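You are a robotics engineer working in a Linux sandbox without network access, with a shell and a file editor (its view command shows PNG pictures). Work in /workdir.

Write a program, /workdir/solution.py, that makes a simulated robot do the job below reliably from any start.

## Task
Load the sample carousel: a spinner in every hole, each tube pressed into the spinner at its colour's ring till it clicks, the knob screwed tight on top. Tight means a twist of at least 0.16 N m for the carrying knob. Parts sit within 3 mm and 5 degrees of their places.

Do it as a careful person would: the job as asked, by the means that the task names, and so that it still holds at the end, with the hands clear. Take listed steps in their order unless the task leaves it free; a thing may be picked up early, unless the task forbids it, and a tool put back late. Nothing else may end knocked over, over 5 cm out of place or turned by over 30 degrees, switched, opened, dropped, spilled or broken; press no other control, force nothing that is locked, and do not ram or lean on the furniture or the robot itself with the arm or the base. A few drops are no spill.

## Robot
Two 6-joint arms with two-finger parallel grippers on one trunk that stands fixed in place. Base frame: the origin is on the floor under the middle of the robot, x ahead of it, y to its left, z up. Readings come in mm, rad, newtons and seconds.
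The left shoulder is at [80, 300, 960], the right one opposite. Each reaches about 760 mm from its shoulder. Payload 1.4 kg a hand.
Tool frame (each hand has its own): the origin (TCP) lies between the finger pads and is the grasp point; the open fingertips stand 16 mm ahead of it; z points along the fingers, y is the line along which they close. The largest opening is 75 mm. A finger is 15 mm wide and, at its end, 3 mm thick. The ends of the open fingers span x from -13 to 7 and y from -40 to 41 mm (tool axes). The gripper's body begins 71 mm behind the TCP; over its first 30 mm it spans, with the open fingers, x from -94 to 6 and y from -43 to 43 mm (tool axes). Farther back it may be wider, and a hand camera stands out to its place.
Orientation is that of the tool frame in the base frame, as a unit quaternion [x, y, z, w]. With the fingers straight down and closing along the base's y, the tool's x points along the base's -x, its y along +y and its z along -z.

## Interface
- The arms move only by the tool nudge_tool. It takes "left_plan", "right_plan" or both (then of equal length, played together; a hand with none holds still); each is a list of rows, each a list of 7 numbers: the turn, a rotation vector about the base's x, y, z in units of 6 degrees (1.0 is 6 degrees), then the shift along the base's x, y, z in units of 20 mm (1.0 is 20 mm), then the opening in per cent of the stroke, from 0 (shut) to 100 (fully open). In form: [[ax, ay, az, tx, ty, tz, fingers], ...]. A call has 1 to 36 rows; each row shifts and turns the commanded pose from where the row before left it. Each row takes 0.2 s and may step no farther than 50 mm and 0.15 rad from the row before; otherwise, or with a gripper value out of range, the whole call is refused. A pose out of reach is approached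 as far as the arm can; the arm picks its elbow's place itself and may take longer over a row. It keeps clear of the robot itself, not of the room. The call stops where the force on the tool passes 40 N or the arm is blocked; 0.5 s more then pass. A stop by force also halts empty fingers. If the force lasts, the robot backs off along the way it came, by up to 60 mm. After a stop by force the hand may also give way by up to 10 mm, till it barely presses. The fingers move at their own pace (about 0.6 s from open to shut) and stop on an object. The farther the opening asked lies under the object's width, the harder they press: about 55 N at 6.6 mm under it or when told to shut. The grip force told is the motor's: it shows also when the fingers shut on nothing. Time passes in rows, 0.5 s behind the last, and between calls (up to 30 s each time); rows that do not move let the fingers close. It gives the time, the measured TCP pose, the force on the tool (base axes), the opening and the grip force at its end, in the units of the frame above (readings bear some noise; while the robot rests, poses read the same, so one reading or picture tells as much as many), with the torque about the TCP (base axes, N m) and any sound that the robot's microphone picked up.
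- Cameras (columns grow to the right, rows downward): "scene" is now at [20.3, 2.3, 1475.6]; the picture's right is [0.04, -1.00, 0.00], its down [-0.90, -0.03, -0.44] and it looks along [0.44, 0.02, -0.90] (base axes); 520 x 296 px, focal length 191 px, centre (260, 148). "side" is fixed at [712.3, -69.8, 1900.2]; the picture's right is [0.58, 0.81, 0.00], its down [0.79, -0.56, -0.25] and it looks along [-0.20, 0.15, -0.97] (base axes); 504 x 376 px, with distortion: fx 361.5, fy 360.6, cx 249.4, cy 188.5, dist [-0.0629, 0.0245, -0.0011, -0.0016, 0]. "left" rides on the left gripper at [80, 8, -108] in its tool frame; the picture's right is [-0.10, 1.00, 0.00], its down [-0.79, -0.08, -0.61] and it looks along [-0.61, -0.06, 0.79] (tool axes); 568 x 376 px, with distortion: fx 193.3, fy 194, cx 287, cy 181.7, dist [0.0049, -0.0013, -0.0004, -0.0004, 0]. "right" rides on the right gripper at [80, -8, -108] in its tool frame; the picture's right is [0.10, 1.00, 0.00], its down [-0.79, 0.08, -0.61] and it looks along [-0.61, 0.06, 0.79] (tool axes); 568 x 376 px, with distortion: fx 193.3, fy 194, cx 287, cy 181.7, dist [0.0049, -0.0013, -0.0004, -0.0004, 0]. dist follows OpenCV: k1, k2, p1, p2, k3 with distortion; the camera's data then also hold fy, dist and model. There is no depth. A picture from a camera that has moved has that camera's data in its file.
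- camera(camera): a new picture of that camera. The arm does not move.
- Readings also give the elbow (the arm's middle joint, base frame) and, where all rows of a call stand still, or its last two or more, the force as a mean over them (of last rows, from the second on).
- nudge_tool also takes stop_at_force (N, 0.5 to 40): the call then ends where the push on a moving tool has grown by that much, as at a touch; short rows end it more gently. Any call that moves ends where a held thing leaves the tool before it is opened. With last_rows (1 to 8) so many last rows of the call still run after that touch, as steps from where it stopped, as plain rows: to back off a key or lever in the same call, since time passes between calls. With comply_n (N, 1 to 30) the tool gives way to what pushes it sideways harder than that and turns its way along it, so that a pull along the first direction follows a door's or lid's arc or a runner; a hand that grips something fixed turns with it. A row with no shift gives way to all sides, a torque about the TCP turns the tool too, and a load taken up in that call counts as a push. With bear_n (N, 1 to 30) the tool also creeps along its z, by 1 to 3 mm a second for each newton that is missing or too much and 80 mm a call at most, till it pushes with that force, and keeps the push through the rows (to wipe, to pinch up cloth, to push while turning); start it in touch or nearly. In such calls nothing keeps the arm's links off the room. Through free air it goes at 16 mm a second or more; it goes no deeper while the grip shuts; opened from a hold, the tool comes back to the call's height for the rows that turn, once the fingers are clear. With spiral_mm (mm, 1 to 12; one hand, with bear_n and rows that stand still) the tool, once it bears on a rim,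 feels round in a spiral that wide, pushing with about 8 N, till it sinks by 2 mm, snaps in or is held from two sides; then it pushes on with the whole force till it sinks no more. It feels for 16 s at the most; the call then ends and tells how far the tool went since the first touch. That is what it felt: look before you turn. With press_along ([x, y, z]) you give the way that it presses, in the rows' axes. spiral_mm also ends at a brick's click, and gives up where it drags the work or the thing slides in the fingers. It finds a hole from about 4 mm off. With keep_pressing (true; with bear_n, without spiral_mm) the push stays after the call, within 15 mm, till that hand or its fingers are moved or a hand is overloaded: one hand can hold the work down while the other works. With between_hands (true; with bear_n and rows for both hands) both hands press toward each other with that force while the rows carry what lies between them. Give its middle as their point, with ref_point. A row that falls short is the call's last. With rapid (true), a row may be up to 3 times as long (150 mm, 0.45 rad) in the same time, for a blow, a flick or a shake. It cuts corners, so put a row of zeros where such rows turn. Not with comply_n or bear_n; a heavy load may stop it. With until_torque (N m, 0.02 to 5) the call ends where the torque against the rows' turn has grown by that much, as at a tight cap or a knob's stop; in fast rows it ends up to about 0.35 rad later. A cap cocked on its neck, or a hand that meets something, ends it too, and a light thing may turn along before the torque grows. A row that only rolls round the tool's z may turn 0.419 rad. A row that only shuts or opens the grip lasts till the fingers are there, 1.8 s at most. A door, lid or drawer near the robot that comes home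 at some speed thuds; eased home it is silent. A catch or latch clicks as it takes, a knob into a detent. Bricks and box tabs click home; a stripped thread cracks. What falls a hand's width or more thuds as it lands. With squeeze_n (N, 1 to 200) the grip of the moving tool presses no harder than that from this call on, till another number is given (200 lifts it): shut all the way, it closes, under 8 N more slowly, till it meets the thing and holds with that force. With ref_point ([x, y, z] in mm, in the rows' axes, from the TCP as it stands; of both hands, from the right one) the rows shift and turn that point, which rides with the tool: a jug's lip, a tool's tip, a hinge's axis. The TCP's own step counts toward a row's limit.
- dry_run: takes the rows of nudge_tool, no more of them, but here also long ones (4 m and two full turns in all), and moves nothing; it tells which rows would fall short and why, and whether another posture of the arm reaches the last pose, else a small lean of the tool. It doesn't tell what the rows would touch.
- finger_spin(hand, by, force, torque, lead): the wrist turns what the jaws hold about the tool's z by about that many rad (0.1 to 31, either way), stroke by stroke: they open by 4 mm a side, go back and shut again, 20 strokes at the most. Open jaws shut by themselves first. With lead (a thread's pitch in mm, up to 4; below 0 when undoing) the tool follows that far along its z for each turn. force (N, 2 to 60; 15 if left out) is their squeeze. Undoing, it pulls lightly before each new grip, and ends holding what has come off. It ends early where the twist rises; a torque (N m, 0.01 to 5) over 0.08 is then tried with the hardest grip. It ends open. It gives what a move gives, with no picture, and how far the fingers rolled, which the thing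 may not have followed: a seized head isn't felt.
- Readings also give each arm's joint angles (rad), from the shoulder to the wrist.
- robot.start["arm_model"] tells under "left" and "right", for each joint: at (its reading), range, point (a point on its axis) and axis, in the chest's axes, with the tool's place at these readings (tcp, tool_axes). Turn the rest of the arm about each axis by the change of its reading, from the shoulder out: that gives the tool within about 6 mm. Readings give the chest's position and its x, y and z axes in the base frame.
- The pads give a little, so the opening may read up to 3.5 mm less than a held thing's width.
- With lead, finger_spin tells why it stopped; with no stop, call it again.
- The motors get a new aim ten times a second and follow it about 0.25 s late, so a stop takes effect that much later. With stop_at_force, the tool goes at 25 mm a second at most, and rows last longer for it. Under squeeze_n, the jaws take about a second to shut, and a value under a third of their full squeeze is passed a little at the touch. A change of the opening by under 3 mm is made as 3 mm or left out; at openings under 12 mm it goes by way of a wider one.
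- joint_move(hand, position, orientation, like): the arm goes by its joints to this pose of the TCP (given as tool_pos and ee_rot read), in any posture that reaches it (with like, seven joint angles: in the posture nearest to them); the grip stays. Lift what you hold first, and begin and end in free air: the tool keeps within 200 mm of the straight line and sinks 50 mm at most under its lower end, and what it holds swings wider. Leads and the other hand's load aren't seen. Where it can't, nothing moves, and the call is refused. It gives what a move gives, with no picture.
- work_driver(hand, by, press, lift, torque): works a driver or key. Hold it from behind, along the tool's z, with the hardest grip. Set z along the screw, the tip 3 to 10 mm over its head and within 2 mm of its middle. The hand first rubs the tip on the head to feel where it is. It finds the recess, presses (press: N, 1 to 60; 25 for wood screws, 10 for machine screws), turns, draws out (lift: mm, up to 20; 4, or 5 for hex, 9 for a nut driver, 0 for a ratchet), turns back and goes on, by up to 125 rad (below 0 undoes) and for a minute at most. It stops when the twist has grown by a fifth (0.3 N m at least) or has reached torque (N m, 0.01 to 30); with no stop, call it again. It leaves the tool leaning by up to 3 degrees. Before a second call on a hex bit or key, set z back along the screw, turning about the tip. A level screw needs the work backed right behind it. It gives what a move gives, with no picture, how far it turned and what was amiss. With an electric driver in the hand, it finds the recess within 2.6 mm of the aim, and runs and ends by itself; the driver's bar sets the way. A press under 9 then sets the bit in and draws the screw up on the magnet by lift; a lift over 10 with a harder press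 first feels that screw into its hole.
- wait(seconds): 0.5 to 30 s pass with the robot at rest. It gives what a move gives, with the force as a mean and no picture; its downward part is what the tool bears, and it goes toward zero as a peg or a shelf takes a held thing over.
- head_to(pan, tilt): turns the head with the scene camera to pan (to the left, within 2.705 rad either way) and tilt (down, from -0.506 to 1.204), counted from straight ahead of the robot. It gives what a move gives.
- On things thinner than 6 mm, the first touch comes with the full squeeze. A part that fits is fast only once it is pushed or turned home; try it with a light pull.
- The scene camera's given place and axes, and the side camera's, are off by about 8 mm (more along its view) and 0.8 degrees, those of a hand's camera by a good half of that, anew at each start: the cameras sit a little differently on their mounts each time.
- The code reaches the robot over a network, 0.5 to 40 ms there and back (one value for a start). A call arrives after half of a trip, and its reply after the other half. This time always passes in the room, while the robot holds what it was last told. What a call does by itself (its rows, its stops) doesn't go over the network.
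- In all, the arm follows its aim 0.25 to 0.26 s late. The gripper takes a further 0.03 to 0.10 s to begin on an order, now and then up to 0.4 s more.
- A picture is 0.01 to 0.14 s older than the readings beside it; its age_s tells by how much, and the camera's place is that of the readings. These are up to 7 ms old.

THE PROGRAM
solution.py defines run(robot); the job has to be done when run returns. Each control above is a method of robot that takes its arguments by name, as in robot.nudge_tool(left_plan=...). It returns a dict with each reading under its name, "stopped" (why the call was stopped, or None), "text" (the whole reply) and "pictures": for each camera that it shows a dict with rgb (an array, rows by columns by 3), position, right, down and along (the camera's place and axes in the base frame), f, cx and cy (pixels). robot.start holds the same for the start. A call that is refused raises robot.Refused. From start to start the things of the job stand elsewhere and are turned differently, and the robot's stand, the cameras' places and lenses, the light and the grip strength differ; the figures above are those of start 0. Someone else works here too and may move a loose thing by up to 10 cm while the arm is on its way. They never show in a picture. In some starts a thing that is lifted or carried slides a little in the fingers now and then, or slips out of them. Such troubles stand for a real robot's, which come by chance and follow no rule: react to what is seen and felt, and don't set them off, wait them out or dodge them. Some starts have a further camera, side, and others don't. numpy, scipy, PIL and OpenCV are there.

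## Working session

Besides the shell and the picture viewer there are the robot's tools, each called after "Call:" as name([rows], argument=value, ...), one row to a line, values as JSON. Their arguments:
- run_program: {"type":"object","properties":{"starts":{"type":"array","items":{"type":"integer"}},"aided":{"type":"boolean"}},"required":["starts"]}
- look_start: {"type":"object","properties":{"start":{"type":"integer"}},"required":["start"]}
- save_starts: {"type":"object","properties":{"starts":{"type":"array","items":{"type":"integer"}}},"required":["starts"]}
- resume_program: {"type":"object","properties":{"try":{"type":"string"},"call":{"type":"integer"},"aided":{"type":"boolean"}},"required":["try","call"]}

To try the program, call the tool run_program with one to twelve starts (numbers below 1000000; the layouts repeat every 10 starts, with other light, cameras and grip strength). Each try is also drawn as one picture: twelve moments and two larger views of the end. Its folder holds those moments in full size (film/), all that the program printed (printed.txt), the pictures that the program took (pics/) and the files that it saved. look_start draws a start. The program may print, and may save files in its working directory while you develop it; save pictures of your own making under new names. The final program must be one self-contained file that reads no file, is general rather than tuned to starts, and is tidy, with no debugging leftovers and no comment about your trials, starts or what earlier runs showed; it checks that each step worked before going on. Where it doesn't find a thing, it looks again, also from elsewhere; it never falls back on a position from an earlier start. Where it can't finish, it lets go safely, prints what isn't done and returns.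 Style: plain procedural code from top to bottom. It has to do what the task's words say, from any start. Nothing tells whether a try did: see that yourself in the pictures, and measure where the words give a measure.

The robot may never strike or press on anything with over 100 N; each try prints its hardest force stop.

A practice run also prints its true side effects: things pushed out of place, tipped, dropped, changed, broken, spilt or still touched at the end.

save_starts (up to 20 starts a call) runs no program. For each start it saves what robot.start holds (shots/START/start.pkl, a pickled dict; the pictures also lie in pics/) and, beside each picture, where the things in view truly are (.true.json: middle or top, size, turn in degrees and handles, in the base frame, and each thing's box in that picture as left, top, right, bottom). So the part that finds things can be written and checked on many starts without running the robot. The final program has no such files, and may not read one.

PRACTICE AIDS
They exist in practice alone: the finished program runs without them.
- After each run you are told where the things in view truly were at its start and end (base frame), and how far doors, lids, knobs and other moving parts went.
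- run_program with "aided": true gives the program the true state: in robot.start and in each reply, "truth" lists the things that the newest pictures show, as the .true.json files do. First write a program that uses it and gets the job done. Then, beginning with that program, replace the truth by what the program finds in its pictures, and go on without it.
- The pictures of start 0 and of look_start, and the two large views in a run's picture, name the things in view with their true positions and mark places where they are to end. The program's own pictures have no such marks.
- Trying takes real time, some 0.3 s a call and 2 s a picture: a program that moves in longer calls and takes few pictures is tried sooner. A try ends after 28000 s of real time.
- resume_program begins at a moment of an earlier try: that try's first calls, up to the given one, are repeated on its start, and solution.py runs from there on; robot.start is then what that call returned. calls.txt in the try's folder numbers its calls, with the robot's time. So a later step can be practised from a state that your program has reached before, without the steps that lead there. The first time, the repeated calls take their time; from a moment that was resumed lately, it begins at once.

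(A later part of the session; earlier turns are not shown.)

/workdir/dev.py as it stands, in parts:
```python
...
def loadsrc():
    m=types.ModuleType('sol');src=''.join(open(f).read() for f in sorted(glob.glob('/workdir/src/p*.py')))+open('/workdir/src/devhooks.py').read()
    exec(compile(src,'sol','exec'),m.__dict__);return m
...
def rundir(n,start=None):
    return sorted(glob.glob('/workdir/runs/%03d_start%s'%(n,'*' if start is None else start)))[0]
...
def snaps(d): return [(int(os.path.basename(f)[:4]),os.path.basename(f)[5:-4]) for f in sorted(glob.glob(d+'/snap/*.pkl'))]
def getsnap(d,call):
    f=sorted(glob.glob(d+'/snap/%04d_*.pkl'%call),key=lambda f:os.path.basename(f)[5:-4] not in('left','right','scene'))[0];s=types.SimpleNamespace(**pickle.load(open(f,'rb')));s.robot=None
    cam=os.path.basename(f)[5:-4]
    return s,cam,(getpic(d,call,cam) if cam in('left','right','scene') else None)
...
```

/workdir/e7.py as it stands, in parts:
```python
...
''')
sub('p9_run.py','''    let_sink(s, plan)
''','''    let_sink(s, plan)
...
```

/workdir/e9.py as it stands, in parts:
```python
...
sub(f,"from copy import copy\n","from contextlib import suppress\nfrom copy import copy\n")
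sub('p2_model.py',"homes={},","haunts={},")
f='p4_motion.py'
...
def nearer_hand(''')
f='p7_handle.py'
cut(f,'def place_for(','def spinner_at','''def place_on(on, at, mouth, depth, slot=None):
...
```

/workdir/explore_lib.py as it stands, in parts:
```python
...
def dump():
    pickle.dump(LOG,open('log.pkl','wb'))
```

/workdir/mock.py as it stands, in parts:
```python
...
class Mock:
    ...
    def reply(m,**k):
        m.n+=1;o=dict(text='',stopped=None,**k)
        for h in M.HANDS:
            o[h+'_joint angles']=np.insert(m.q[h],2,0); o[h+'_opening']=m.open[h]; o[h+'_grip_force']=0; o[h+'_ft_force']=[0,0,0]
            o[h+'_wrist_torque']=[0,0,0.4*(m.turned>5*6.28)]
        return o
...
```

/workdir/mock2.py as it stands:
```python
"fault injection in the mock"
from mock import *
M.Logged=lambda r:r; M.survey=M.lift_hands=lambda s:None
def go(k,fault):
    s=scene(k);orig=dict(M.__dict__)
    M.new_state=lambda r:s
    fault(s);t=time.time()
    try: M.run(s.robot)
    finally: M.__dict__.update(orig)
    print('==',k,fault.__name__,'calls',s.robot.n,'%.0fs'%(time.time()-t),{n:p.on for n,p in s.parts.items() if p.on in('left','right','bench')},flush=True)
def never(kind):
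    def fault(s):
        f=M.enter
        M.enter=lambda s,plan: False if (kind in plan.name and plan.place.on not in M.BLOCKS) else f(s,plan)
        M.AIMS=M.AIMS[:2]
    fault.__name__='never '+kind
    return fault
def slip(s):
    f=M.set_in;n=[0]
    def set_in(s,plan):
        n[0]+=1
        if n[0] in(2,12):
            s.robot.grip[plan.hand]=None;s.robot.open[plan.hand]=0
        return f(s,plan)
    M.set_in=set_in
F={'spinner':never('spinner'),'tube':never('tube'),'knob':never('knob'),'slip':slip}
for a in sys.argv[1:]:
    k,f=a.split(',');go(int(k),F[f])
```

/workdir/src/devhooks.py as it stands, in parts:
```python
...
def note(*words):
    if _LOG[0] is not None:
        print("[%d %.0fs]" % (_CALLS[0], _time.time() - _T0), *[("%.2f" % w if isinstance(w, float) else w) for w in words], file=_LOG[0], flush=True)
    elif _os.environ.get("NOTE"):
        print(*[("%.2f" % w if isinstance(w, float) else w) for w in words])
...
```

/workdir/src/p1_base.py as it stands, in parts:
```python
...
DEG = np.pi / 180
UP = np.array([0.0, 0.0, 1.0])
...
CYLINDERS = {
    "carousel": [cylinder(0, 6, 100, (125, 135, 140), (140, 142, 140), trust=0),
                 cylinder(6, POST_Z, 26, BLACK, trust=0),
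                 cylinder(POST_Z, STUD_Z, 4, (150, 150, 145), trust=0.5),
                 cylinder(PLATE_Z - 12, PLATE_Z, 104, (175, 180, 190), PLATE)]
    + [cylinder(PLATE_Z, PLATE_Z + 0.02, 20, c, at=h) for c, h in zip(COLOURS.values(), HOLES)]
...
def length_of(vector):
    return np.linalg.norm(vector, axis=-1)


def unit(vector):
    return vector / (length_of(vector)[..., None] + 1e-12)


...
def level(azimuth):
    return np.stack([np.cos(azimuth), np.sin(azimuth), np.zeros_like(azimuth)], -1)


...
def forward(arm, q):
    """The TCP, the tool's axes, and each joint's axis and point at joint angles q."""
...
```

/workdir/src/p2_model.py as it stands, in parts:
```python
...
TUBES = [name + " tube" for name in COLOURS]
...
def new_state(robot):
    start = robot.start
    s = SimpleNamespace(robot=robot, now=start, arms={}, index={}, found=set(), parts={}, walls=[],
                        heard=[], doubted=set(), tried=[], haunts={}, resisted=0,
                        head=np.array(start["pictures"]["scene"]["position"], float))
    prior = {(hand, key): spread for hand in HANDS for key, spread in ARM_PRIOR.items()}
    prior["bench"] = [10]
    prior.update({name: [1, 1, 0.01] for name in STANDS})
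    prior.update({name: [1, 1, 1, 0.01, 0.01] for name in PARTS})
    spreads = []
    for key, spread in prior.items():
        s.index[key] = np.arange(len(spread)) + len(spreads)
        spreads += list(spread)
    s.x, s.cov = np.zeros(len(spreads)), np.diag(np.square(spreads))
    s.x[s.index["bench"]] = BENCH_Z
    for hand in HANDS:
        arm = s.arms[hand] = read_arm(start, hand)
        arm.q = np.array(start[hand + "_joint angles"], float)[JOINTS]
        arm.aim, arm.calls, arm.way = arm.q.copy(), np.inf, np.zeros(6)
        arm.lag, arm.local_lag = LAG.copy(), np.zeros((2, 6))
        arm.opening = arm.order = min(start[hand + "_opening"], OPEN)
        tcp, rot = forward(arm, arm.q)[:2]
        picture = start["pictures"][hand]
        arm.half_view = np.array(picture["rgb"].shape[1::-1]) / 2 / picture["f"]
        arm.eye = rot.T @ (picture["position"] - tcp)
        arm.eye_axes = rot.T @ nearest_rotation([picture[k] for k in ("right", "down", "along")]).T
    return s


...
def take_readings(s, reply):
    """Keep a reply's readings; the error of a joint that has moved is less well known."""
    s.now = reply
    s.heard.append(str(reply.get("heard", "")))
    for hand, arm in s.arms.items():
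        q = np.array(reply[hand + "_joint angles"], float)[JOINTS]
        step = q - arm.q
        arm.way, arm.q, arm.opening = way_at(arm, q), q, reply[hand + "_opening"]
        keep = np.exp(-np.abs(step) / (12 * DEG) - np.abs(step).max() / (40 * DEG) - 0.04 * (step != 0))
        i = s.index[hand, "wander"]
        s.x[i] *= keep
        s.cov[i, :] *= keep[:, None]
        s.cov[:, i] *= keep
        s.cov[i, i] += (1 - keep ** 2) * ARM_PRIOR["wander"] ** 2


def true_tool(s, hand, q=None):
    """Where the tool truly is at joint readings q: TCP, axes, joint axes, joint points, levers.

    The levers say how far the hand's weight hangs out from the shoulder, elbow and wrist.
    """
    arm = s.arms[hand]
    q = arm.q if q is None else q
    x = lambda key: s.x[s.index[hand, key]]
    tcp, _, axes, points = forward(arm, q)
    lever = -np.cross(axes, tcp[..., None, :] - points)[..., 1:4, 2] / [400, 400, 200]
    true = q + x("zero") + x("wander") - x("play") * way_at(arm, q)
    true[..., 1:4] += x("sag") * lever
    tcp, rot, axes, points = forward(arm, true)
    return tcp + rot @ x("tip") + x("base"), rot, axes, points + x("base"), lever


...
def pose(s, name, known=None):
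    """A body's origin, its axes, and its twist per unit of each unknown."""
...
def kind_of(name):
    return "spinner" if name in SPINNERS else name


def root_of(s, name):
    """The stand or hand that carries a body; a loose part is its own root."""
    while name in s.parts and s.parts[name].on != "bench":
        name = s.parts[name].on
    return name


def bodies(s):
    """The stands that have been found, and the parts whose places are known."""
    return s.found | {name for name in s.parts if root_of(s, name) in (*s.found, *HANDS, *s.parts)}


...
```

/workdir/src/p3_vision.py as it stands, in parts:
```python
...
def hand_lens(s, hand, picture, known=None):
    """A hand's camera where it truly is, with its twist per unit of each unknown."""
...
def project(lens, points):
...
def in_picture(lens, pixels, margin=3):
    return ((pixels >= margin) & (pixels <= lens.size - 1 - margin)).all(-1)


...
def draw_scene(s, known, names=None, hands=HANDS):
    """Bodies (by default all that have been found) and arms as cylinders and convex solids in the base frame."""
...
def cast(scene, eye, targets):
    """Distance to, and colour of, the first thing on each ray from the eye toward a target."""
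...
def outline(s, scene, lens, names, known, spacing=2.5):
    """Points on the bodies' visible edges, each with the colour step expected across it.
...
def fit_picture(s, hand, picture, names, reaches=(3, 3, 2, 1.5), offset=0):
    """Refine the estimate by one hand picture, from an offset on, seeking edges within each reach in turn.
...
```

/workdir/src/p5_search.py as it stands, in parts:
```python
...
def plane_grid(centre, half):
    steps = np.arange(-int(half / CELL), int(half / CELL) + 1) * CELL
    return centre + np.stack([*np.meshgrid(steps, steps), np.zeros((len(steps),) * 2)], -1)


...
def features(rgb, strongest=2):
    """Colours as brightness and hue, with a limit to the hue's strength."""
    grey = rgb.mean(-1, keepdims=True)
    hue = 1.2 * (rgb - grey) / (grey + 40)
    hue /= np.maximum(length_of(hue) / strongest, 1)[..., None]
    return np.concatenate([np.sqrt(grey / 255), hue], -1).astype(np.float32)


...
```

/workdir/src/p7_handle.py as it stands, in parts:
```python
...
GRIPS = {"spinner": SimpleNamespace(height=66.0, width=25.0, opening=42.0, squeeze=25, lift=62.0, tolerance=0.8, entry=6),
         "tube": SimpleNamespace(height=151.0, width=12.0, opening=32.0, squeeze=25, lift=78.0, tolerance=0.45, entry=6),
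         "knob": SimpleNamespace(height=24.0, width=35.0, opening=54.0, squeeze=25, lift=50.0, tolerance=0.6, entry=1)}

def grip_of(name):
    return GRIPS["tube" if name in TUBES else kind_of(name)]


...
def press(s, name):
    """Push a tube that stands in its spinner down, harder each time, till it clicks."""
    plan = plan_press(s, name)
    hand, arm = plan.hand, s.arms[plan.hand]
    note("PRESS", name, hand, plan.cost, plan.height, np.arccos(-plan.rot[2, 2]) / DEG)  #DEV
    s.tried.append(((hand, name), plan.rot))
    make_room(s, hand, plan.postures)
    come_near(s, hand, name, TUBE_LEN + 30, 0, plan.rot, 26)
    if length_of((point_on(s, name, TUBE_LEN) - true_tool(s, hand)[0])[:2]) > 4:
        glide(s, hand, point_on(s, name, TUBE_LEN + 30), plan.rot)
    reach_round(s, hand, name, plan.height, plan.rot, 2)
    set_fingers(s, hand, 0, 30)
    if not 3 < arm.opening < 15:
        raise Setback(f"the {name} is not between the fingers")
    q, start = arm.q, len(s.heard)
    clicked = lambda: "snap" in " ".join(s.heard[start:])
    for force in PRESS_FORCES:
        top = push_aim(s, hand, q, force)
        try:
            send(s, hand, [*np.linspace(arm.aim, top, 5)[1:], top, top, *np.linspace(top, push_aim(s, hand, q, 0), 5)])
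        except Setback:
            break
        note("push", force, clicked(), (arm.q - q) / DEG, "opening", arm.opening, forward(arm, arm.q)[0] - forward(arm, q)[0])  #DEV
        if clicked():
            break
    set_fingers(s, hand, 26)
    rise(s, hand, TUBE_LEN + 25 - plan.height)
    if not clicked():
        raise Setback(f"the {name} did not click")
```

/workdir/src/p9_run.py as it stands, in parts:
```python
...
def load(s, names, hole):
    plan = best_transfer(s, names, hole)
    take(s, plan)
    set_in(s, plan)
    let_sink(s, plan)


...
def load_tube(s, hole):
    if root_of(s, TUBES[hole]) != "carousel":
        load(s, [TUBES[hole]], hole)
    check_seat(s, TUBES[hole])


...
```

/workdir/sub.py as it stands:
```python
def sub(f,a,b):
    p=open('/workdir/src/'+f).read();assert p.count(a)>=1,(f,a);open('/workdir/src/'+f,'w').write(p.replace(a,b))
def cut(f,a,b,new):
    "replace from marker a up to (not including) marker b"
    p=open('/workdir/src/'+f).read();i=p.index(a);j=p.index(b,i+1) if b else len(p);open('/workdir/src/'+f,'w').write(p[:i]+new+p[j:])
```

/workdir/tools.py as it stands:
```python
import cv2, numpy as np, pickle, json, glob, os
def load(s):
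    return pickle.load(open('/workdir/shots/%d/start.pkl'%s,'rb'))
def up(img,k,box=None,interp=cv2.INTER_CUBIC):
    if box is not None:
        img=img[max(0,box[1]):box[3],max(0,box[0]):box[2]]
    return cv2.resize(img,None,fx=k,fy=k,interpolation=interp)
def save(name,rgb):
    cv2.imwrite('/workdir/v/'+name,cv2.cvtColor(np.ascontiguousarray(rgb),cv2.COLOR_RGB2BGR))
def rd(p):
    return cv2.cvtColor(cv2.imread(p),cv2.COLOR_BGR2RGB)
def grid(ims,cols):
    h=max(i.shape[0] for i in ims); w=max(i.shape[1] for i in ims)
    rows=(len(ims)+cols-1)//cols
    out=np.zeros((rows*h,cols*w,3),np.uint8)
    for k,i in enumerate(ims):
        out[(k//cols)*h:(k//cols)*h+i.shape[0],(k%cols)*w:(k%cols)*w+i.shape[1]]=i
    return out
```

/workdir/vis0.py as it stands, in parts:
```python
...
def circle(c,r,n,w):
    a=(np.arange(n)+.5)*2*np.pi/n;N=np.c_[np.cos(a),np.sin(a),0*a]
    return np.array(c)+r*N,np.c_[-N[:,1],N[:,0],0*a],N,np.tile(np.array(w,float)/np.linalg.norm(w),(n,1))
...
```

```bash
cd /workdir && cat dev.py && cat > t50.py <<'E'
from dev import *
M=loadsrc()
s,cam,pic=getsnap(rundir(28,86),865)
print(s.arms['right'].q/M.DEG, s.x[s.index['right','zero']]/M.DEG, np.sqrt(np.diag(s.cov))[s.index['right','zero']]/M.DEG)
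im=[]
known={};lens=M.hand_lens(s,cam,pic,known)
e=M.outline(s,M.draw_scene(s,known),lens,sorted(M.bodies(s)),known)
a=cv2.resize(pic['rgb'],None,fx=2,fy=2)
for p in M.project(lens,e.points): cv2.circle(a,(int(p[0]*2+1),int(p[1]*2+1)),1,(255,0,255),-1)
save('a.png',a)
E
python t50.py
```

```text
import sys,types,pickle,time,copy
from tools import *
np.set_printoptions(precision=2,suppress=True,linewidth=200)
def loadsrc():
    m=types.ModuleType('sol');src=''.join(open(f).read() for f in sorted(glob.glob('/workdir/src/p*.py')))+open('/workdir/src/devhooks.py').read()
    exec(compile(src,'sol','exec'),m.__dict__);return m
def overlay(rgb,shown,k=3,box=None,gam=.7,text=''):
    im=up((255*(rgb/255.)**gam).astype('u1'),k).copy()
    if shown is not None:
        e,rest,ok=shown
        for u,o in zip(e.pixels,ok):
            cv2.circle(im,tuple(np.round((u*k+(k-1)/2)*16).astype(int)),12,(0,255,0) if o else (255,0,255),-1,cv2.LINE_AA,4)
    im=im[::-1,::-1]
    if box is not None: im=im[max(0,box[1])*k:box[3]*k,max(0,box[0])*k:box[2]*k]
    im=np.ascontiguousarray(im);cv2.putText(im,text,(5,20),0,0.6,(255,255,0),2)
    return im
def wire(M,s,hand,pic,names,k=8,centre=None,half=(40,40),gam=.6,text=''):
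    """zoomed crop with the model's edges as dots"""
    known={};lens=M.hand_lens(s,hand,pic,known)
    e=M.joined(M.outline(s,M.draw_scene(s,known),lens,names,known,spacing=1.2),M.finger_outline(s,hand,lens,known) if hand in names else None)
    u=M.project(lens,np.array(centre)[None])[0].round().astype(int)
    x0,y0=max(u[0]-half[0],0),max(u[1]-half[1],0)
    im=up((255*(pic['rgb']/255.)**gam).astype('u1'),k,(x0,y0,u[0]+half[0],u[1]+half[1])).copy()
    if e is not None:
        for p in M.project(lens,e.points): cv2.circle(im,tuple(np.round(((p-[x0,y0])*k+(k-1)/2)*16).astype(int)),16,(255,0,0),-1,cv2.LINE_AA,4)
    im=np.ascontiguousarray(im[::-1,::-1]);cv2.putText(im,text,(5,20),0,0.6,(255,255,0),2)
    return im

def rundir(n,start=None):
    return sorted(glob.glob('/workdir/runs/%03d_start%s'%(n,'*' if start is None else start)))[0]
def getpic(d,call,cam):
    S=[c for c,t in snaps(d) if t==cam];F=sorted((f for f in glob.glob(d+'/pics/*_%s.json'%cam) if not os.path.basename(f).startswith('000')),key=lambda f:int(os.path.basename(f).split('_')[0]))
    f=F[S.index(call)-len(S)]
    j=json.load(open(f));j['rgb']=rd(f[:-4]+'png');return j
def snaps(d): return [(int(os.path.basename(f)[:4]),os.path.basename(f)[5:-4]) for f in sorted(glob.glob(d+'/snap/*.pkl'))]
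def getsnap(d,call):
    f=sorted(glob.glob(d+'/snap/%04d_*.pkl'%call),key=lambda f:os.path.basename(f)[5:-4] not in('left','right','scene'))[0];s=types.SimpleNamespace(**pickle.load(open(f,'rb')));s.robot=None
    cam=os.path.basename(f)[5:-4]
    return s,cam,(getpic(d,call,cam) if cam in('left','right','scene') else None)
def getcalls(d):
    out=[];f=open(d+'/calls.pkl','rb')
    while True:
        try: out.append(pickle.load(f))
        except EOFError: return out
[ 17.88  68.12  27.27  23.61  25.21 -25.1 ] [-2.31 -0.37 -0.9   3.56 -2.13 -5.29] [0.39 0.13 0.19 0.14 0.07 0.13]
```

View /workdir/v/a.png

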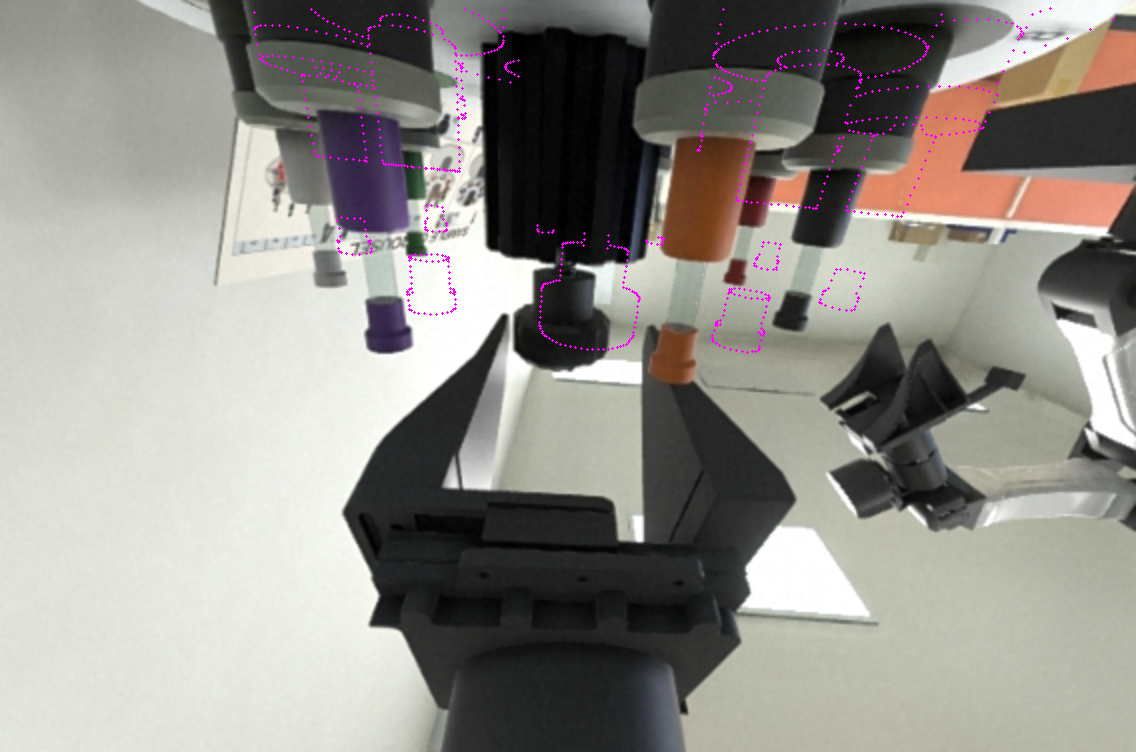

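```bash
cd /workdir && cat > t50.py <<'E'
from dev import *
M=loadsrc()
out=[]
for d in sorted(glob.glob('runs/028_start*')):
    if not os.path.exists(d+'/snap'): continue
    for cam in ('left','right'):
        S=[c for c,t in snaps(d) if t==cam];F=sorted((f for f in glob.glob(d+'/pics/*_%s.json'%cam) if not os.path.basename(f).startswith('000')),key=lambda f:int(os.path.basename(f).split('_')[0]))
        for c,f in zip(S[::-1],F[::-1]):
            j=json.load(open(f));s=types.SimpleNamespace(**pickle.load(open(d+'/snap/%04d_%s.pkl'%(c,cam),'rb')))
            a=s.arms[cam];tcp,rot=M.forward(a,a.q)[:2]
            e=np.array(j['position'])-(tcp+rot@a.eye)
            out.append((np.linalg.norm(e),d[5:],c,cam,e,a.q[2]/M.DEG))
a=np.array([o[0] for o in out]);print(len(a),np.percentile(a,[50,90,99,99.9]))
for o in sorted(out,key=lambda o:-o[0])[:14]: print(o[1:])
E
python t50.py
```

```text
4225 [1.37 2.1  2.98 3.83]
('028_start80', 785, 'left', array([-3.19,  1.22, -6.26]), np.float64(40.39352455672304))
('028_start96', 796, 'right', array([1.9 , 2.05, 4.59]), np.float64(37.586031360582005))
('028_start64', 963, 'left', array([-2.58, -0.99, -3.48]), np.float64(46.00851094900511))
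('028_start68', 889, 'left', array([-2.96,  0.55, -3.22]), np.float64(42.79994729627249))
('028_start68', 848, 'left', array([-2.93,  0.48, -2.43]), np.float64(41.310257028932355))
('028_start96', 870, 'right', array([1.34, 1.86, 3.04]), np.float64(39.99245410013146))
('028_start64', 518, 'left', array([-1.01,  2.66, -2.5 ]), np.float64(74.19803446944161))
('028_start80', 776, 'left', array([-1.07, -0.05, -3.52]), np.float64(39.99245410013146))
('028_start80', 320, 'left', array([-1.01,  2.12, -2.76]), np.float64(79.18276728707977))
('028_start80', 303, 'left', array([-1.51,  1.2 , -3.06]), np.float64(72.07809062745756))
('028_start64', 927, 'left', array([-2.56, -0.7 , -2.45]), np.float64(46.40958140559668))
('028_start64', 523, 'left', array([-0.69,  2.61, -2.27]), np.float64(72.47916108404912))
('028_start73', 883, 'left', array([-2.24, -1.21, -2.34]), np.float64(34.37746770784939))
('028_start64', 520, 'left', array([-1.19,  2.21, -2.36]), np.float64(74.19803446944161))
```

```bash
cd /workdir && cat > ed.py <<'E'
from sub import *
sub('p7_handle.py','''    q, start = arm.q, len(s.heard)
    clicked = lambda: "snap" in " ".join(s.heard[start:])
''','''    q = arm.q
''')
sub('p7_handle.py','''note("push", force, clicked(),''','''note("push", force, s.clicked,''')
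sub('p7_handle.py','''        if clicked():
            break''','''        if s.clicked:
            break''')
sub('p7_handle.py','''    if not clicked():''','''    if not s.clicked:''')
sub('p2_model.py','''heard=[], ''','''clicked=False, ''')
sub('p2_model.py','''    s.heard.append(str(reply.get("heard", "")))
''','''    s.clicked |= "snap" in str(reply.get("heard", ""))
''')
sub('p9_run.py','''    if root_of(s, TUBES[hole]) != "carousel":
''','''    if root_of(s, TUBES[hole]) != "carousel":
        s.clicked = False
''')
E
python ed.py; grep -n "heard" src/*.py mock.py mock2.py | head; grep -l "left the tool" runs/*/log.txt runs/*/calls.txt runs/*/printed.txt 2>/dev/null | tr '\n' ' '; echo; for f in $(grep -l "left the tool" runs/0{1,2}*/log.txt); do echo $f $(grep -m1 "left the tool" $f | cut -c1-60); done; for r in runs/02[0-8]*; do [ -f $r/log.txt ] && echo -n "$(grep -c 'gripped' $r/log.txt) "; done; echo; grep -h "heard:" runs/*/log.txt | sed -E "s/.*heard: ([^']*)'.*/\1/" | sort | uniq -c
```

```text
src/p2_model.py:71:    s.clicked |= "snap" in str(reply.get("heard", ""))
mock.py:27:            if g and g in M.TUBES and s.parts[g].on in M.SPINNERS: extra['heard']='snap'
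runs/022_start34/log.txt runs/026_start76/log.txt 
runs/022_start34/log.txt [1128 3731s] TEXT nudge_tool stopped in row 23 (left hand):
runs/026_start76/log.txt [50 154s] TEXT nudge_tool stopped in row 10 (right hand): th
4 2 9 2 17 1 0 8 17 15 17 17 9 2 0 17 15 2 2 1 1 1 1 17 9 9 17 1 17 17 17 17 17 17 17 19 17 17 18 17 12 17 1 20 17 17 6 6 6 6 5 3 17 17 17 17 17 9 17 17 17 17 17 
      1 crash
    280 snap
     31 thud
      4 thud, thud
      1 thud, thud, thud
```

```bash
cd /workdir && cat x12.py; for k in 0 3; do echo "== $k"; grep "DROP\|TRUE" runs/027_start$k/log.txt | sed -E "s/ [0-9]+s\]/]/; s/'//g" | cut -c1-170 | head -12; done; ls runs/027_start0/snap | tr '\n' ' ' | cut -c1-600
```

```text
def run(robot):
    robot = Logged(robot)
    s = new_state(robot)
    rng = np.random.default_rng(int(abs(robot.start["left_tool_pos"][0] * 1000)) + _os.getpid())
    lift_hands(s)
    persist(s, survey)
    snapshot(s, "done")
    holes = rng.permutation(8)
    for k, kind in enumerate(["spinner", "tube", "spinner", "tube", "spinner", "knob"]):
        try:
            s.tried, s.doubted = [], set()
            hole = int(holes[k])
            t = copy_of(s)
            names = [n for n in SPINNERS if n in s.parts] if kind == "spinner" else [TUBES[hole]] if kind == "tube" else ["knob"]
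            if kind == "tube":
                n = [n for n in SPINNERS if n in s.parts][0]
                settle(t, n, place_for(t, n, hole))
            plan = best_transfer(t, names, hole)
            if kind == "tube":
                plan.place = place_on("carousel", HOLES[hole], PLATE_Z + 22, 100)
            take(s, plan)
            hand, arm = plan.hand, s.arms[plan.hand]
            goal = joints_for(s, hand, *pose_over(s, plan, HOVER))
            make_room(s, hand, np.linspace(arm.q, goal, 5)[1:])
            path = route(s, hand, goal)
            n = max(int(len(path) * rng.uniform(0.05, 0.95)), 1)
            aims, _ = commands_along(arm, path[:n + 3])
            send(s, hand, aims, [0] * max(len(aims) - 3, 0) + [arm.opening + 7] * min(3, len(aims)))
            note("DROP", plan.name, "at", true_tool(s, hand, path[min(n + 1, len(path) - 1)])[0], n, len(path))
            del s.parts[plan.name]
            take_readings(s, s.robot.wait(seconds=4))
            spot = true_tool(s, hand)[0] * [1, 1, 0] + BENCH_Z * UP
            seen = {}
            for h in HANDS:
                fold(s, h)
            for h in HANDS:
                earlier = []
                for _ in range(2):
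                    sights = spot + level(np.arange(8) * np.pi / 4) * 120
                    earlier.append(take_view(s, h, spot, sights, [380, 450, 550], [58, 48, 38], earlier))
                    o = s.robot.camera(camera=h); snapshot(s, h)
                    fit_picture(s, h, o["pictures"][h], sorted(bodies(s)))
                    for tr in o.get("truth") or []:
                        if any(w in tr["name"] for w in ("spinner", "tube", "knob")) and "rack" not in tr["name"]:
                            z = tr["centre"][2]
                            if tr["tilt"] > 5 or abs(z - 783) > 1 and abs(z - 836) > 1 and abs(z - 755) > 1:
                                seen[tr["name"], tuple(np.round(tr["centre"]))] = tr
                fold(s, h)
            for key, tr in seen.items():
                note("TRUE", {k: v for k, v in tr.items() if k != "box"})
        except Setback as e:
            note("SETBACK", e)
            for h in HANDS:
                with suppress(Setback):
                    free_hand(s, h)
== 0
[44] DROP spinner 8 at [497.47 284.22 933.81] 4 23
[58] TRUE {name: carousel spinner, centre: [484.0, 316.0, 821.0], size: [25.0, 25.0, 74.0], yaw: 88.0, tilt: 0, foot_top_z: [784.0, 858.0]}
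[72] DROP black tube at [ 533.52 -137.05 1037.51] 7 17
[86] TRUE {name: carousel spinner, centre: [484.0, 316.0, 821.0], size: [25.0, 25.0, 74.0], yaw: 88.0, tilt: 0, foot_top_z: [784.0, 858.0]}
[95] DROP spinner 7 at [608.12 150.64 995.71] 12 27
[109] TRUE {name: carousel spinner, centre: [634.0, 172.0, 751.0], size: [25.0, 25.0, 74.0], yaw: 76.0, tilt: 85, foot_top_z: [731.0, 772.0]}
[109] TRUE {name: carousel spinner, centre: [490.0, 317.0, 821.0], size: [25.0, 25.0, 74.0], yaw: 90.0, tilt: 0, foot_top_z: [784.0, 858.0]}
[120] DROP red tube at [ 532.17   -9.94 1117.86] 11 19
[134] TRUE {name: carousel spinner, centre: [634.0, 172.0, 751.0], size: [25.0, 25.0, 74.0], yaw: 76.0, tilt: 85, foot_top_z: [731.0, 772.0]}
[134] TRUE {name: carousel spinner, centre: [490.0, 317.0, 821.0], size: [25.0, 25.0, 74.0], yaw: 90.0, tilt: 0, foot_top_z: [784.0, 858.0]}
[134] TRUE {name: red-capped tube, centre: [407.0, -49.0, 744.0], size: [12.0, 12.0, 181.0], yaw: -124.0, tilt: 89, foot_top_z: [734.0, 755.0]}
[144] DROP spinner 6 at [506.74 108.8  974.83] 8 15
== 3
[43] DROP spinner 5 at [502.51 108.71 970.67] 14 16
[57] TRUE {name: carousel spinner, centre: [439.0, 138.0, 777.0], size: [25.0, 25.0, 74.0], yaw: -155.0, tilt: 180, foot_top_z: [740.0, 814.0]}
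[67] DROP black tube at [ 515.78 -161.99 1119.22] 8 23
[81] TRUE {name: carousel spinner, centre: [439.0, 138.0, 777.0], size: [25.0, 25.0, 74.0], yaw: -155.0, tilt: 180, foot_top_z: [740.0, 814.0]}
[95] DROP spinner 6 at [591.24 144.4  979.75] 17 20
[109] TRUE {name: carousel spinner, centre: [439.0, 138.0, 777.0], size: [25.0, 25.0, 74.0], yaw: -155.0, tilt: 180, foot_top_z: [740.0, 814.0]}
[109] TRUE {name: carousel spinner, centre: [576.0, 154.0, 911.0], size: [25.0, 25.0, 74.0], yaw: -46.0, tilt: 0, foot_top_z: [874.0, 948.0]}
[119] DROP blue tube at [ 483.31 -130.47 1102.97] 5 26
[133] TRUE {name: carousel spinner, centre: [439.0, 138.0, 777.0], size: [25.0, 25.0, 74.0], yaw: -155.0, tilt: 180, foot_top_z: [740.0, 814.0]}
[133] TRUE {name: carousel spinner, centre: [576.0, 154.0, 911.0], size: [25.0, 25.0, 74.0], yaw: -46.0, tilt: 0, foot_top_z: [874.0, 948.0]}
[133] TRUE {name: blue-capped tube, centre: [2136.0, 5428.0, -60000.0], size: [12.0, 12.0, 181.0], yaw: 109.0, tilt: 90, foot_top_z: [-60008.0, -59993.0]}
[145] DROP spinner 1 at [481.7  141.61 982.54] 5 20
0002_left.pkl 0004_right.pkl 0010_scene.pkl 0011_left.pkl 0012_right.pkl 0014_left.pkl 0016_left.pkl 0019_right.pkl 0021_right.pkl 0023_right.pkl 0024_right.pkl 0027_left.pkl 0029_left.pkl 0031_left.pkl 0033_done.pkl 0033_left.pkl 0037_left.pkl 0040_left.pkl 0043_left.pkl 0049_left.pkl 0052_left.pkl 0055_right.pkl 0057_right.pkl 0062_right.pkl 0064_right.pkl 0066_right.pkl 0068_right.pkl 0071_right.pkl 0076_left.pkl 0078_left.pkl 0083_right.pkl 0085_right.pkl 0089_left.pkl 0091_left.pkl 0094_left.pkl 0101_left.pkl 0103_left.pkl 0106_right.pkl 0108_right.pkl 0112_right.pkl 0114_right.pkl 0116_r
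```

```bash
cd /workdir && cat > t51.py <<'E'
import re,ast,glob,numpy as np,pickle
cases=[]
for k in (0,1,3,4,7,9):
    old=[];cur=None
    for l in open('runs/027_start%d/log.txt'%k):
        m=re.match(r'\[(\d+) \d+s\] DROP (.*) at \[(.*)\]',l)
        if m: cur=dict(start=k,call=int(m[1]),name=m[2],at=np.array(m[3].split(),float),true=None);cases.append(cur)
        m=re.match(r'\[(\d+) \d+s\] TRUE (.*)',l)
        if m:
            t=ast.literal_eval(m[2]);c=np.array(t['centre']);cur['end']=int(m[1])
            if cur['name'].split()[0] in t['name'] and all(np.linalg.norm(c-o)>12 for o in old): cur['true']=t;old.append(c)
for c in cases:
    t=c['true'];print(c['start'],c['call'],c['name'],c['at'].round(),t and (t['centre'],t['yaw'],t['tilt']))
pickle.dump(cases,open('drops.pkl','wb'))
E
python t51.py
```

```text
0 44 spinner 8 [497. 284. 934.] ([484.0, 316.0, 821.0], 88.0, 0)
0 72 black tube [ 534. -137. 1038.] None
0 95 spinner 7 [608. 151. 996.] ([634.0, 172.0, 751.0], 76.0, 85)
0 120 red tube [ 532.  -10. 1118.] ([407.0, -49.0, 744.0], -124.0, 89)
0 144 spinner 6 [507. 109. 975.] ([475.0, 127.0, 751.0], 96.0, 85)
0 168 knob [454.  76. 914.] None
1 44 spinner 8 [607. -30. 972.] ([419.0, -121.0, 751.0], 112.0, 85)
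1 71 purple tube [ 662.  -22. 1080.] ([657.0, -114.0, 744.0], 105.0, 89)
1 97 spinner 7 [537. 222. 941.] ([526.0, 271.0, 821.0], 56.0, 0)
1 121 yellow tube [ 597.  -50. 1066.] ([520.0, -123.0, 744.0], -4.0, 89)
1 144 spinner 4 [ 707.   14. 1028.] ([686.0, -10.0, 885.0], 82.0, 85)
1 171 knob [506.  92. 926.] ([503.0, 6.0, 756.0], -56.0, 66)
3 43 spinner 5 [503. 109. 971.] ([439.0, 138.0, 777.0], -155.0, 180)
3 67 black tube [ 516. -162. 1119.] None
3 95 spinner 6 [591. 144. 980.] ([576.0, 154.0, 911.0], -46.0, 0)
3 119 blue tube [ 483. -130. 1103.] ([2136.0, 5428.0, -60000.0], 109.0, 90)
3 145 spinner 1 [482. 142. 983.] ([494.0, 146.0, 760.0], 42.0, 70)
3 168 knob [477. 100. 973.] None
4 46 spinner 5 [ 659.   46. 1104.] ([683.0, 90.0, 885.0], -159.0, 86)
4 72 black tube [ 545.   -2. 1076.] None
4 96 spinner 8 [557. 310. 955.] ([679.0, 269.0, 751.0], 90.0, 85)
4 122 yellow tube [ 594.  -66. 1070.] ([567.0, -122.0, 744.0], 8.0, 89)
4 146 spinner 7 [636. -22. 988.] ([621.0, -8.0, 885.0], 56.0, 85)
4 173 knob [532.  33. 964.] None
7 49 spinner 5 [537. 150. 991.] ([492.0, 157.0, 751.0], 30.0, 85)
7 73 orange tube [ 518. -254. 1124.] ([-162.0, -248.0, 4.0], -107.0, 89)
7 98 spinner 6 [560. 178. 975.] ([575.0, 197.0, 751.0], -73.0, 85)
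7 124 black tube [ 572.  -76. 1044.] None
7 149 spinner 7 [576. 106. 969.] ([419.0, -45.0, 751.0], -7.0, 85)
9 53 spinner 5 [215. 558. 934.] None
9 74 black tube [ 333.  366. 1080.] None
9 100 spinner 6 [209. 602. 975.] None
```

```bash
cd /workdir && cat > t52.py <<'E'
from dev import *
M=loadsrc();DEG=M.DEG;UP=M.UP
cases=pickle.load(open('drops.pkl','rb'))
def views_of(c):
    d=rundir(27,c['start'])
    return d,[k for k,t in snaps(d) if k>c['call'] and t in('left','right')][:4]
tiles=[]
for c in cases:
    t=c['true']
    if not t or t['centre'][2]<700: continue
    d,ks=views_of(c);row=[]
    for k in ks:
        s,cam,pic=getsnap(d,k)
        lens=M.hand_lens(s,cam,pic);u=M.project(lens,np.array([t['centre']]))[0]
        im=cv2.getRectSubPix(pic['rgb'],(80,60),(float(u[0]),float(u[1])))[::-1,::-1]
        row.append(cv2.resize(im,None,fx=2,fy=2,interpolation=cv2.INTER_CUBIC))
    r=np.ascontiguousarray(np.hstack(row));cv2.putText(r,'%d/%d'%(c['start'],c['call']),(2,12),0,.45,(255,255,0),1);tiles.append(r)
if len(tiles)%2: tiles.append(tiles[0]*0)
save('a.png',np.vstack([np.hstack(tiles[i:i+2]) for i in range(0,len(tiles),2)]))
E
python t52.py
```

```text
(no output)
```

View /workdir/v/a.png

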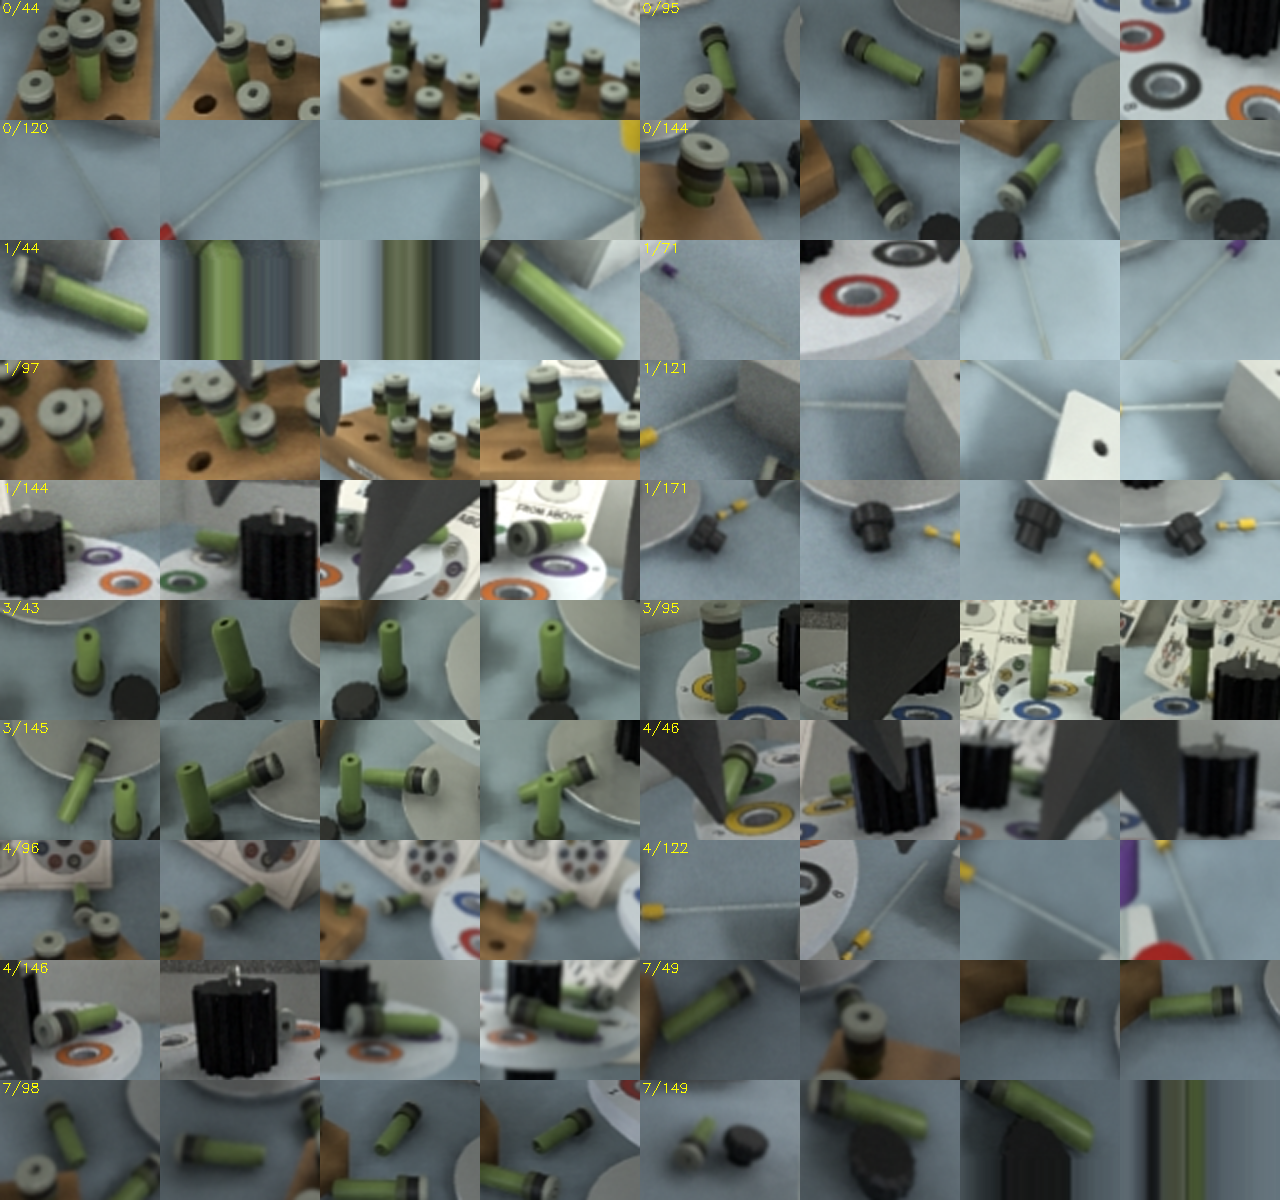

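```bash
cd /workdir && cat > src/p8b_fallen.py <<'E'


# ---------------------------------------------------------------- a part that has fallen

# For each sort of part: the height on it that is sought first, how high that lies over the surface
# when the part is on its side, and how steeply its axis then rises.
RESTS = {"spinner": (26, 10.3, 4.5 * DEG), "tube": (151, 5.7, 1.3 * DEG), "knob": (22, 18.5, 24 * DEG)}


def agreement(views, points, colour):
    """How strongly some views speak for or against a colour at each of the points; hidden ones tell nothing."""
    shades, total = features(np.outer([0.5, 0.62, 0.78, 1.0, 1.25], colour)), 0
    for lens, scene, seen in views:
        pixels = project(lens, points)
        clear = in_picture(lens, pixels) & (cast(scene, lens.at, points)[0] > length_of(points - lens.at) - 4)
        column, row = np.clip(pixels.round(), 0, lens.size - 1).astype(int).T
        total += clear * (np.exp(-(cdist(seen[row, column], shades).min(1) / 0.2) ** 2) - 0.3)
    return total


def likely_rests(s, name, views, spot):
    """The poses, lying or standing on any surface round a spot, in which a part fits the views' colours best."""
    (mark, low, pitch), shape = RESTS[sort_of(name)], np.array(CYLINDERS[kind_of(name)])
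    grid, above = plane_grid(spot, 340).reshape(-1, 3), spot + 1e5 * UP
    depth = cast(draw_scene(s, {}, sorted(s.found), ()), above, grid)[0]
    grid[:, 2] = np.maximum(above[2] - depth * unit(above - grid)[:, 2], spot[2])
    colour, found = shape[0, 5:8], []
    for height, axes in ((low, level(np.arange(0, 360, 6) * DEG) * np.cos(pitch) + np.sin(pitch) * UP), (mark, UP[None])):
        points = grid + height * UP
        points = points[np.argsort(-agreement(views, points, colour))[:80]]
        points, axes = np.repeat(points, len(axes), 0), np.tile(axes, (len(points), 1))
        scores = []
        for along in np.arange(shape[:, 2].min() - 12, shape[:, 3].max() + 10, 4) + 1.5:
            there = shape[(shape[:, 2] < along) & (along < shape[:, 3])]
            votes = agreement(views, points + (along - mark) * axes, there[0, 5:8] if len(there) else colour)
            scores.append(votes if len(there) else -0.3 * votes)
        found += zip(np.mean(scores, 0), points, axes)
    found.sort(key=lambda rest: -rest[0])
    best = []
    for rest in found[:2000]:
        if all(length_of(rest[1] - kept[1]) > 35 for kept in best):
            best.append(rest)
    return best
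E
cat > ed.py <<'E'
from sub import *
sub('p7_handle.py','''def grip_of(name):
    return GRIPS["tube" if name in TUBES else kind_of(name)]
''','''def sort_of(name):
    return "tube" if name in TUBES else kind_of(name)


def grip_of(name):
    return GRIPS[sort_of(name)]
''')
E
python ed.py; mv src/p8b_fallen.py src/p8m_fallen.py; ls src; cat > t53.py <<'E'
from dev import *
M=loadsrc();DEG=M.DEG;UP=M.UP
cases=pickle.load(open('drops.pkl','rb'))
def load(c,n=4):
    d=rundir(27,c['start']);views=[];raw=[]
    for k in [k for k,t in snaps(d) if k>c['call'] and t in('left','right')][:n]:
        s,cam,pic=getsnap(d,k)
        for p in s.parts.values(): p.fallen=False
        M.fit_picture(s,cam,pic,sorted(M.bodies(s)))
        views.append((M.hand_lens(s,cam,pic),M.draw_scene(s,{}),M.features(cv2.GaussianBlur(pic['rgb'].astype('f4'),(0,0),0.7))));raw.append((s,cam,pic))
    return s,views,raw
if __name__=='__main__':
  for c in cases:
    t=c['true']
    if t and t['centre'][2]<700 or c['call']>140 and not t or c['start']==9 and c['call']>90: continue
    s,views,raw=load(c);t0=time.time()
    r=M.likely_rests(s,c['name'],views,c['at']*[1,1,0]+M.pose(s,'bench')[0])
    mark=M.RESTS[M.sort_of(c['name'])][0];L={'spinner':74,'tube':181,'knob':30}[M.sort_of(c['name'])]
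    txt=[]
    for sc,p,a in r[:4]:
        mid=p+(L/2-mark)*a
        txt.append('%.2f%s %s'%(sc,'U' if a[2]>.9 else '','d%.0f'%np.linalg.norm(mid-t['centre']) if t else str(mid.round())))
    print(c['start'],c['call'],c['name'][:7],t and t['tilt'],' | '.join(txt),'%.0fs'%(time.time()-t0))
E
python t53.py
```

```text
devhooks.py
p1_base.py
p2_model.py
p3_vision.py
p4_motion.py
p5_search.py
p6_look.py
p7_handle.py
p8_knob.py
p8m_fallen.py
p9_run.py
0 44 spinner 0 1.09U d8 | 0.33U d30 | 0.22 d44 | 0.16 d79 2s
0 72 black t None 0.79 [ 549. -160.  747.] | 0.59 [547.  92. 935.] | 0.59 [470. -66. 883.] | 0.57 [529. -36. 883.] 1s
0 95 spinner 85 1.15 d9 | 0.76U d217 | 0.51 d28 | 0.45 d222 2s
0 120 red tub 89 0.44 d8 | 0.05 d185 | 0.04 d347 | 0.04 d304 1s
0 144 spinner 85 1.17 d6 | 1.01 d150 | 0.84U d200 | 0.58 d223 2s
1 44 spinner 85 0.98 d10 | 0.20 d371 | 0.19 d421 | 0.19 d364 2s
1 71 purple  89 0.22 d12 | 0.06 d306 | 0.06 d297 | 0.05 d431 1s
1 97 spinner 0 0.93 d399 | 0.90U d6 | 0.45 d32 | 0.17 d126 2s
1 121 yellow  89 0.69 d18 | 0.05 d298 | 0.05 d249 | 0.03 d347 1s
1 144 spinner 85 0.57 d26 | 0.26 d408 | 0.19 d350 | 0.17 d297 2s
1 171 knob 66 1.51 d17 | 1.22 d172 1s
3 43 spinner 180 1.15U d7 | 0.52 d39 | 0.19 d184 | 0.15 d79 2s
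3 67 black t None 0.72 [424.  60. 879.] | 0.57 [527.   3. 931.] | 0.51 [562. 148. 879.] | 0.50 [ 647. -266.  743.] 1s
3 95 spinner 0 1.22U d7 | 1.04U d190 | 0.45 d30 | 0.33 d212 2s
3 145 spinner 70 1.38 d10 | 1.15U d51 | 0.85U d172 2s
4 46 spinner 86 0.39 d27 | 0.30 d21 | 0.25 d212 | 0.22 d269 2s
4 72 black t None 0.77 [434. -46. 743.] | 0.61 [541.  87. 879.] | 0.52 [560. 181. 743.] | 0.45 [ 553. -192.  743.] 1s
4 96 spinner 85 1.18 d5 | 0.67 d214 2s
4 122 yellow  89 0.51 d11 | 0.18 d291 | 0.07 d162 | 0.05 d353 1s
4 146 spinner 85 1.25 d14 2s
7 49 spinner 85 1.20 d26 2s
7 98 spinner 85 1.55 d22 | 1.21 d68 1s
7 124 black t None 0.61 [ 597. -128.  742.] | 0.60 [512. 203. 742.] | 0.59 [506. -57. 878.] | 0.56 [ 531. -139.  742.] 1s
7 149 spinner 85 1.55 d312 | 1.35 d246 1s
9 53 spinner None 0.10 [ 24. 328. 752.] | 0.08U [191. 662. 823.] | 0.07U [211. 622. 823.] | 0.06 [-59. 406. 752.] 2s
9 74 black t None 0.57 [166. 424. 745.] | 0.54U [177. 258. 831.] | 0.49 [150. 582. 745.] | 0.45 [334. 326. 745.] 1s
```

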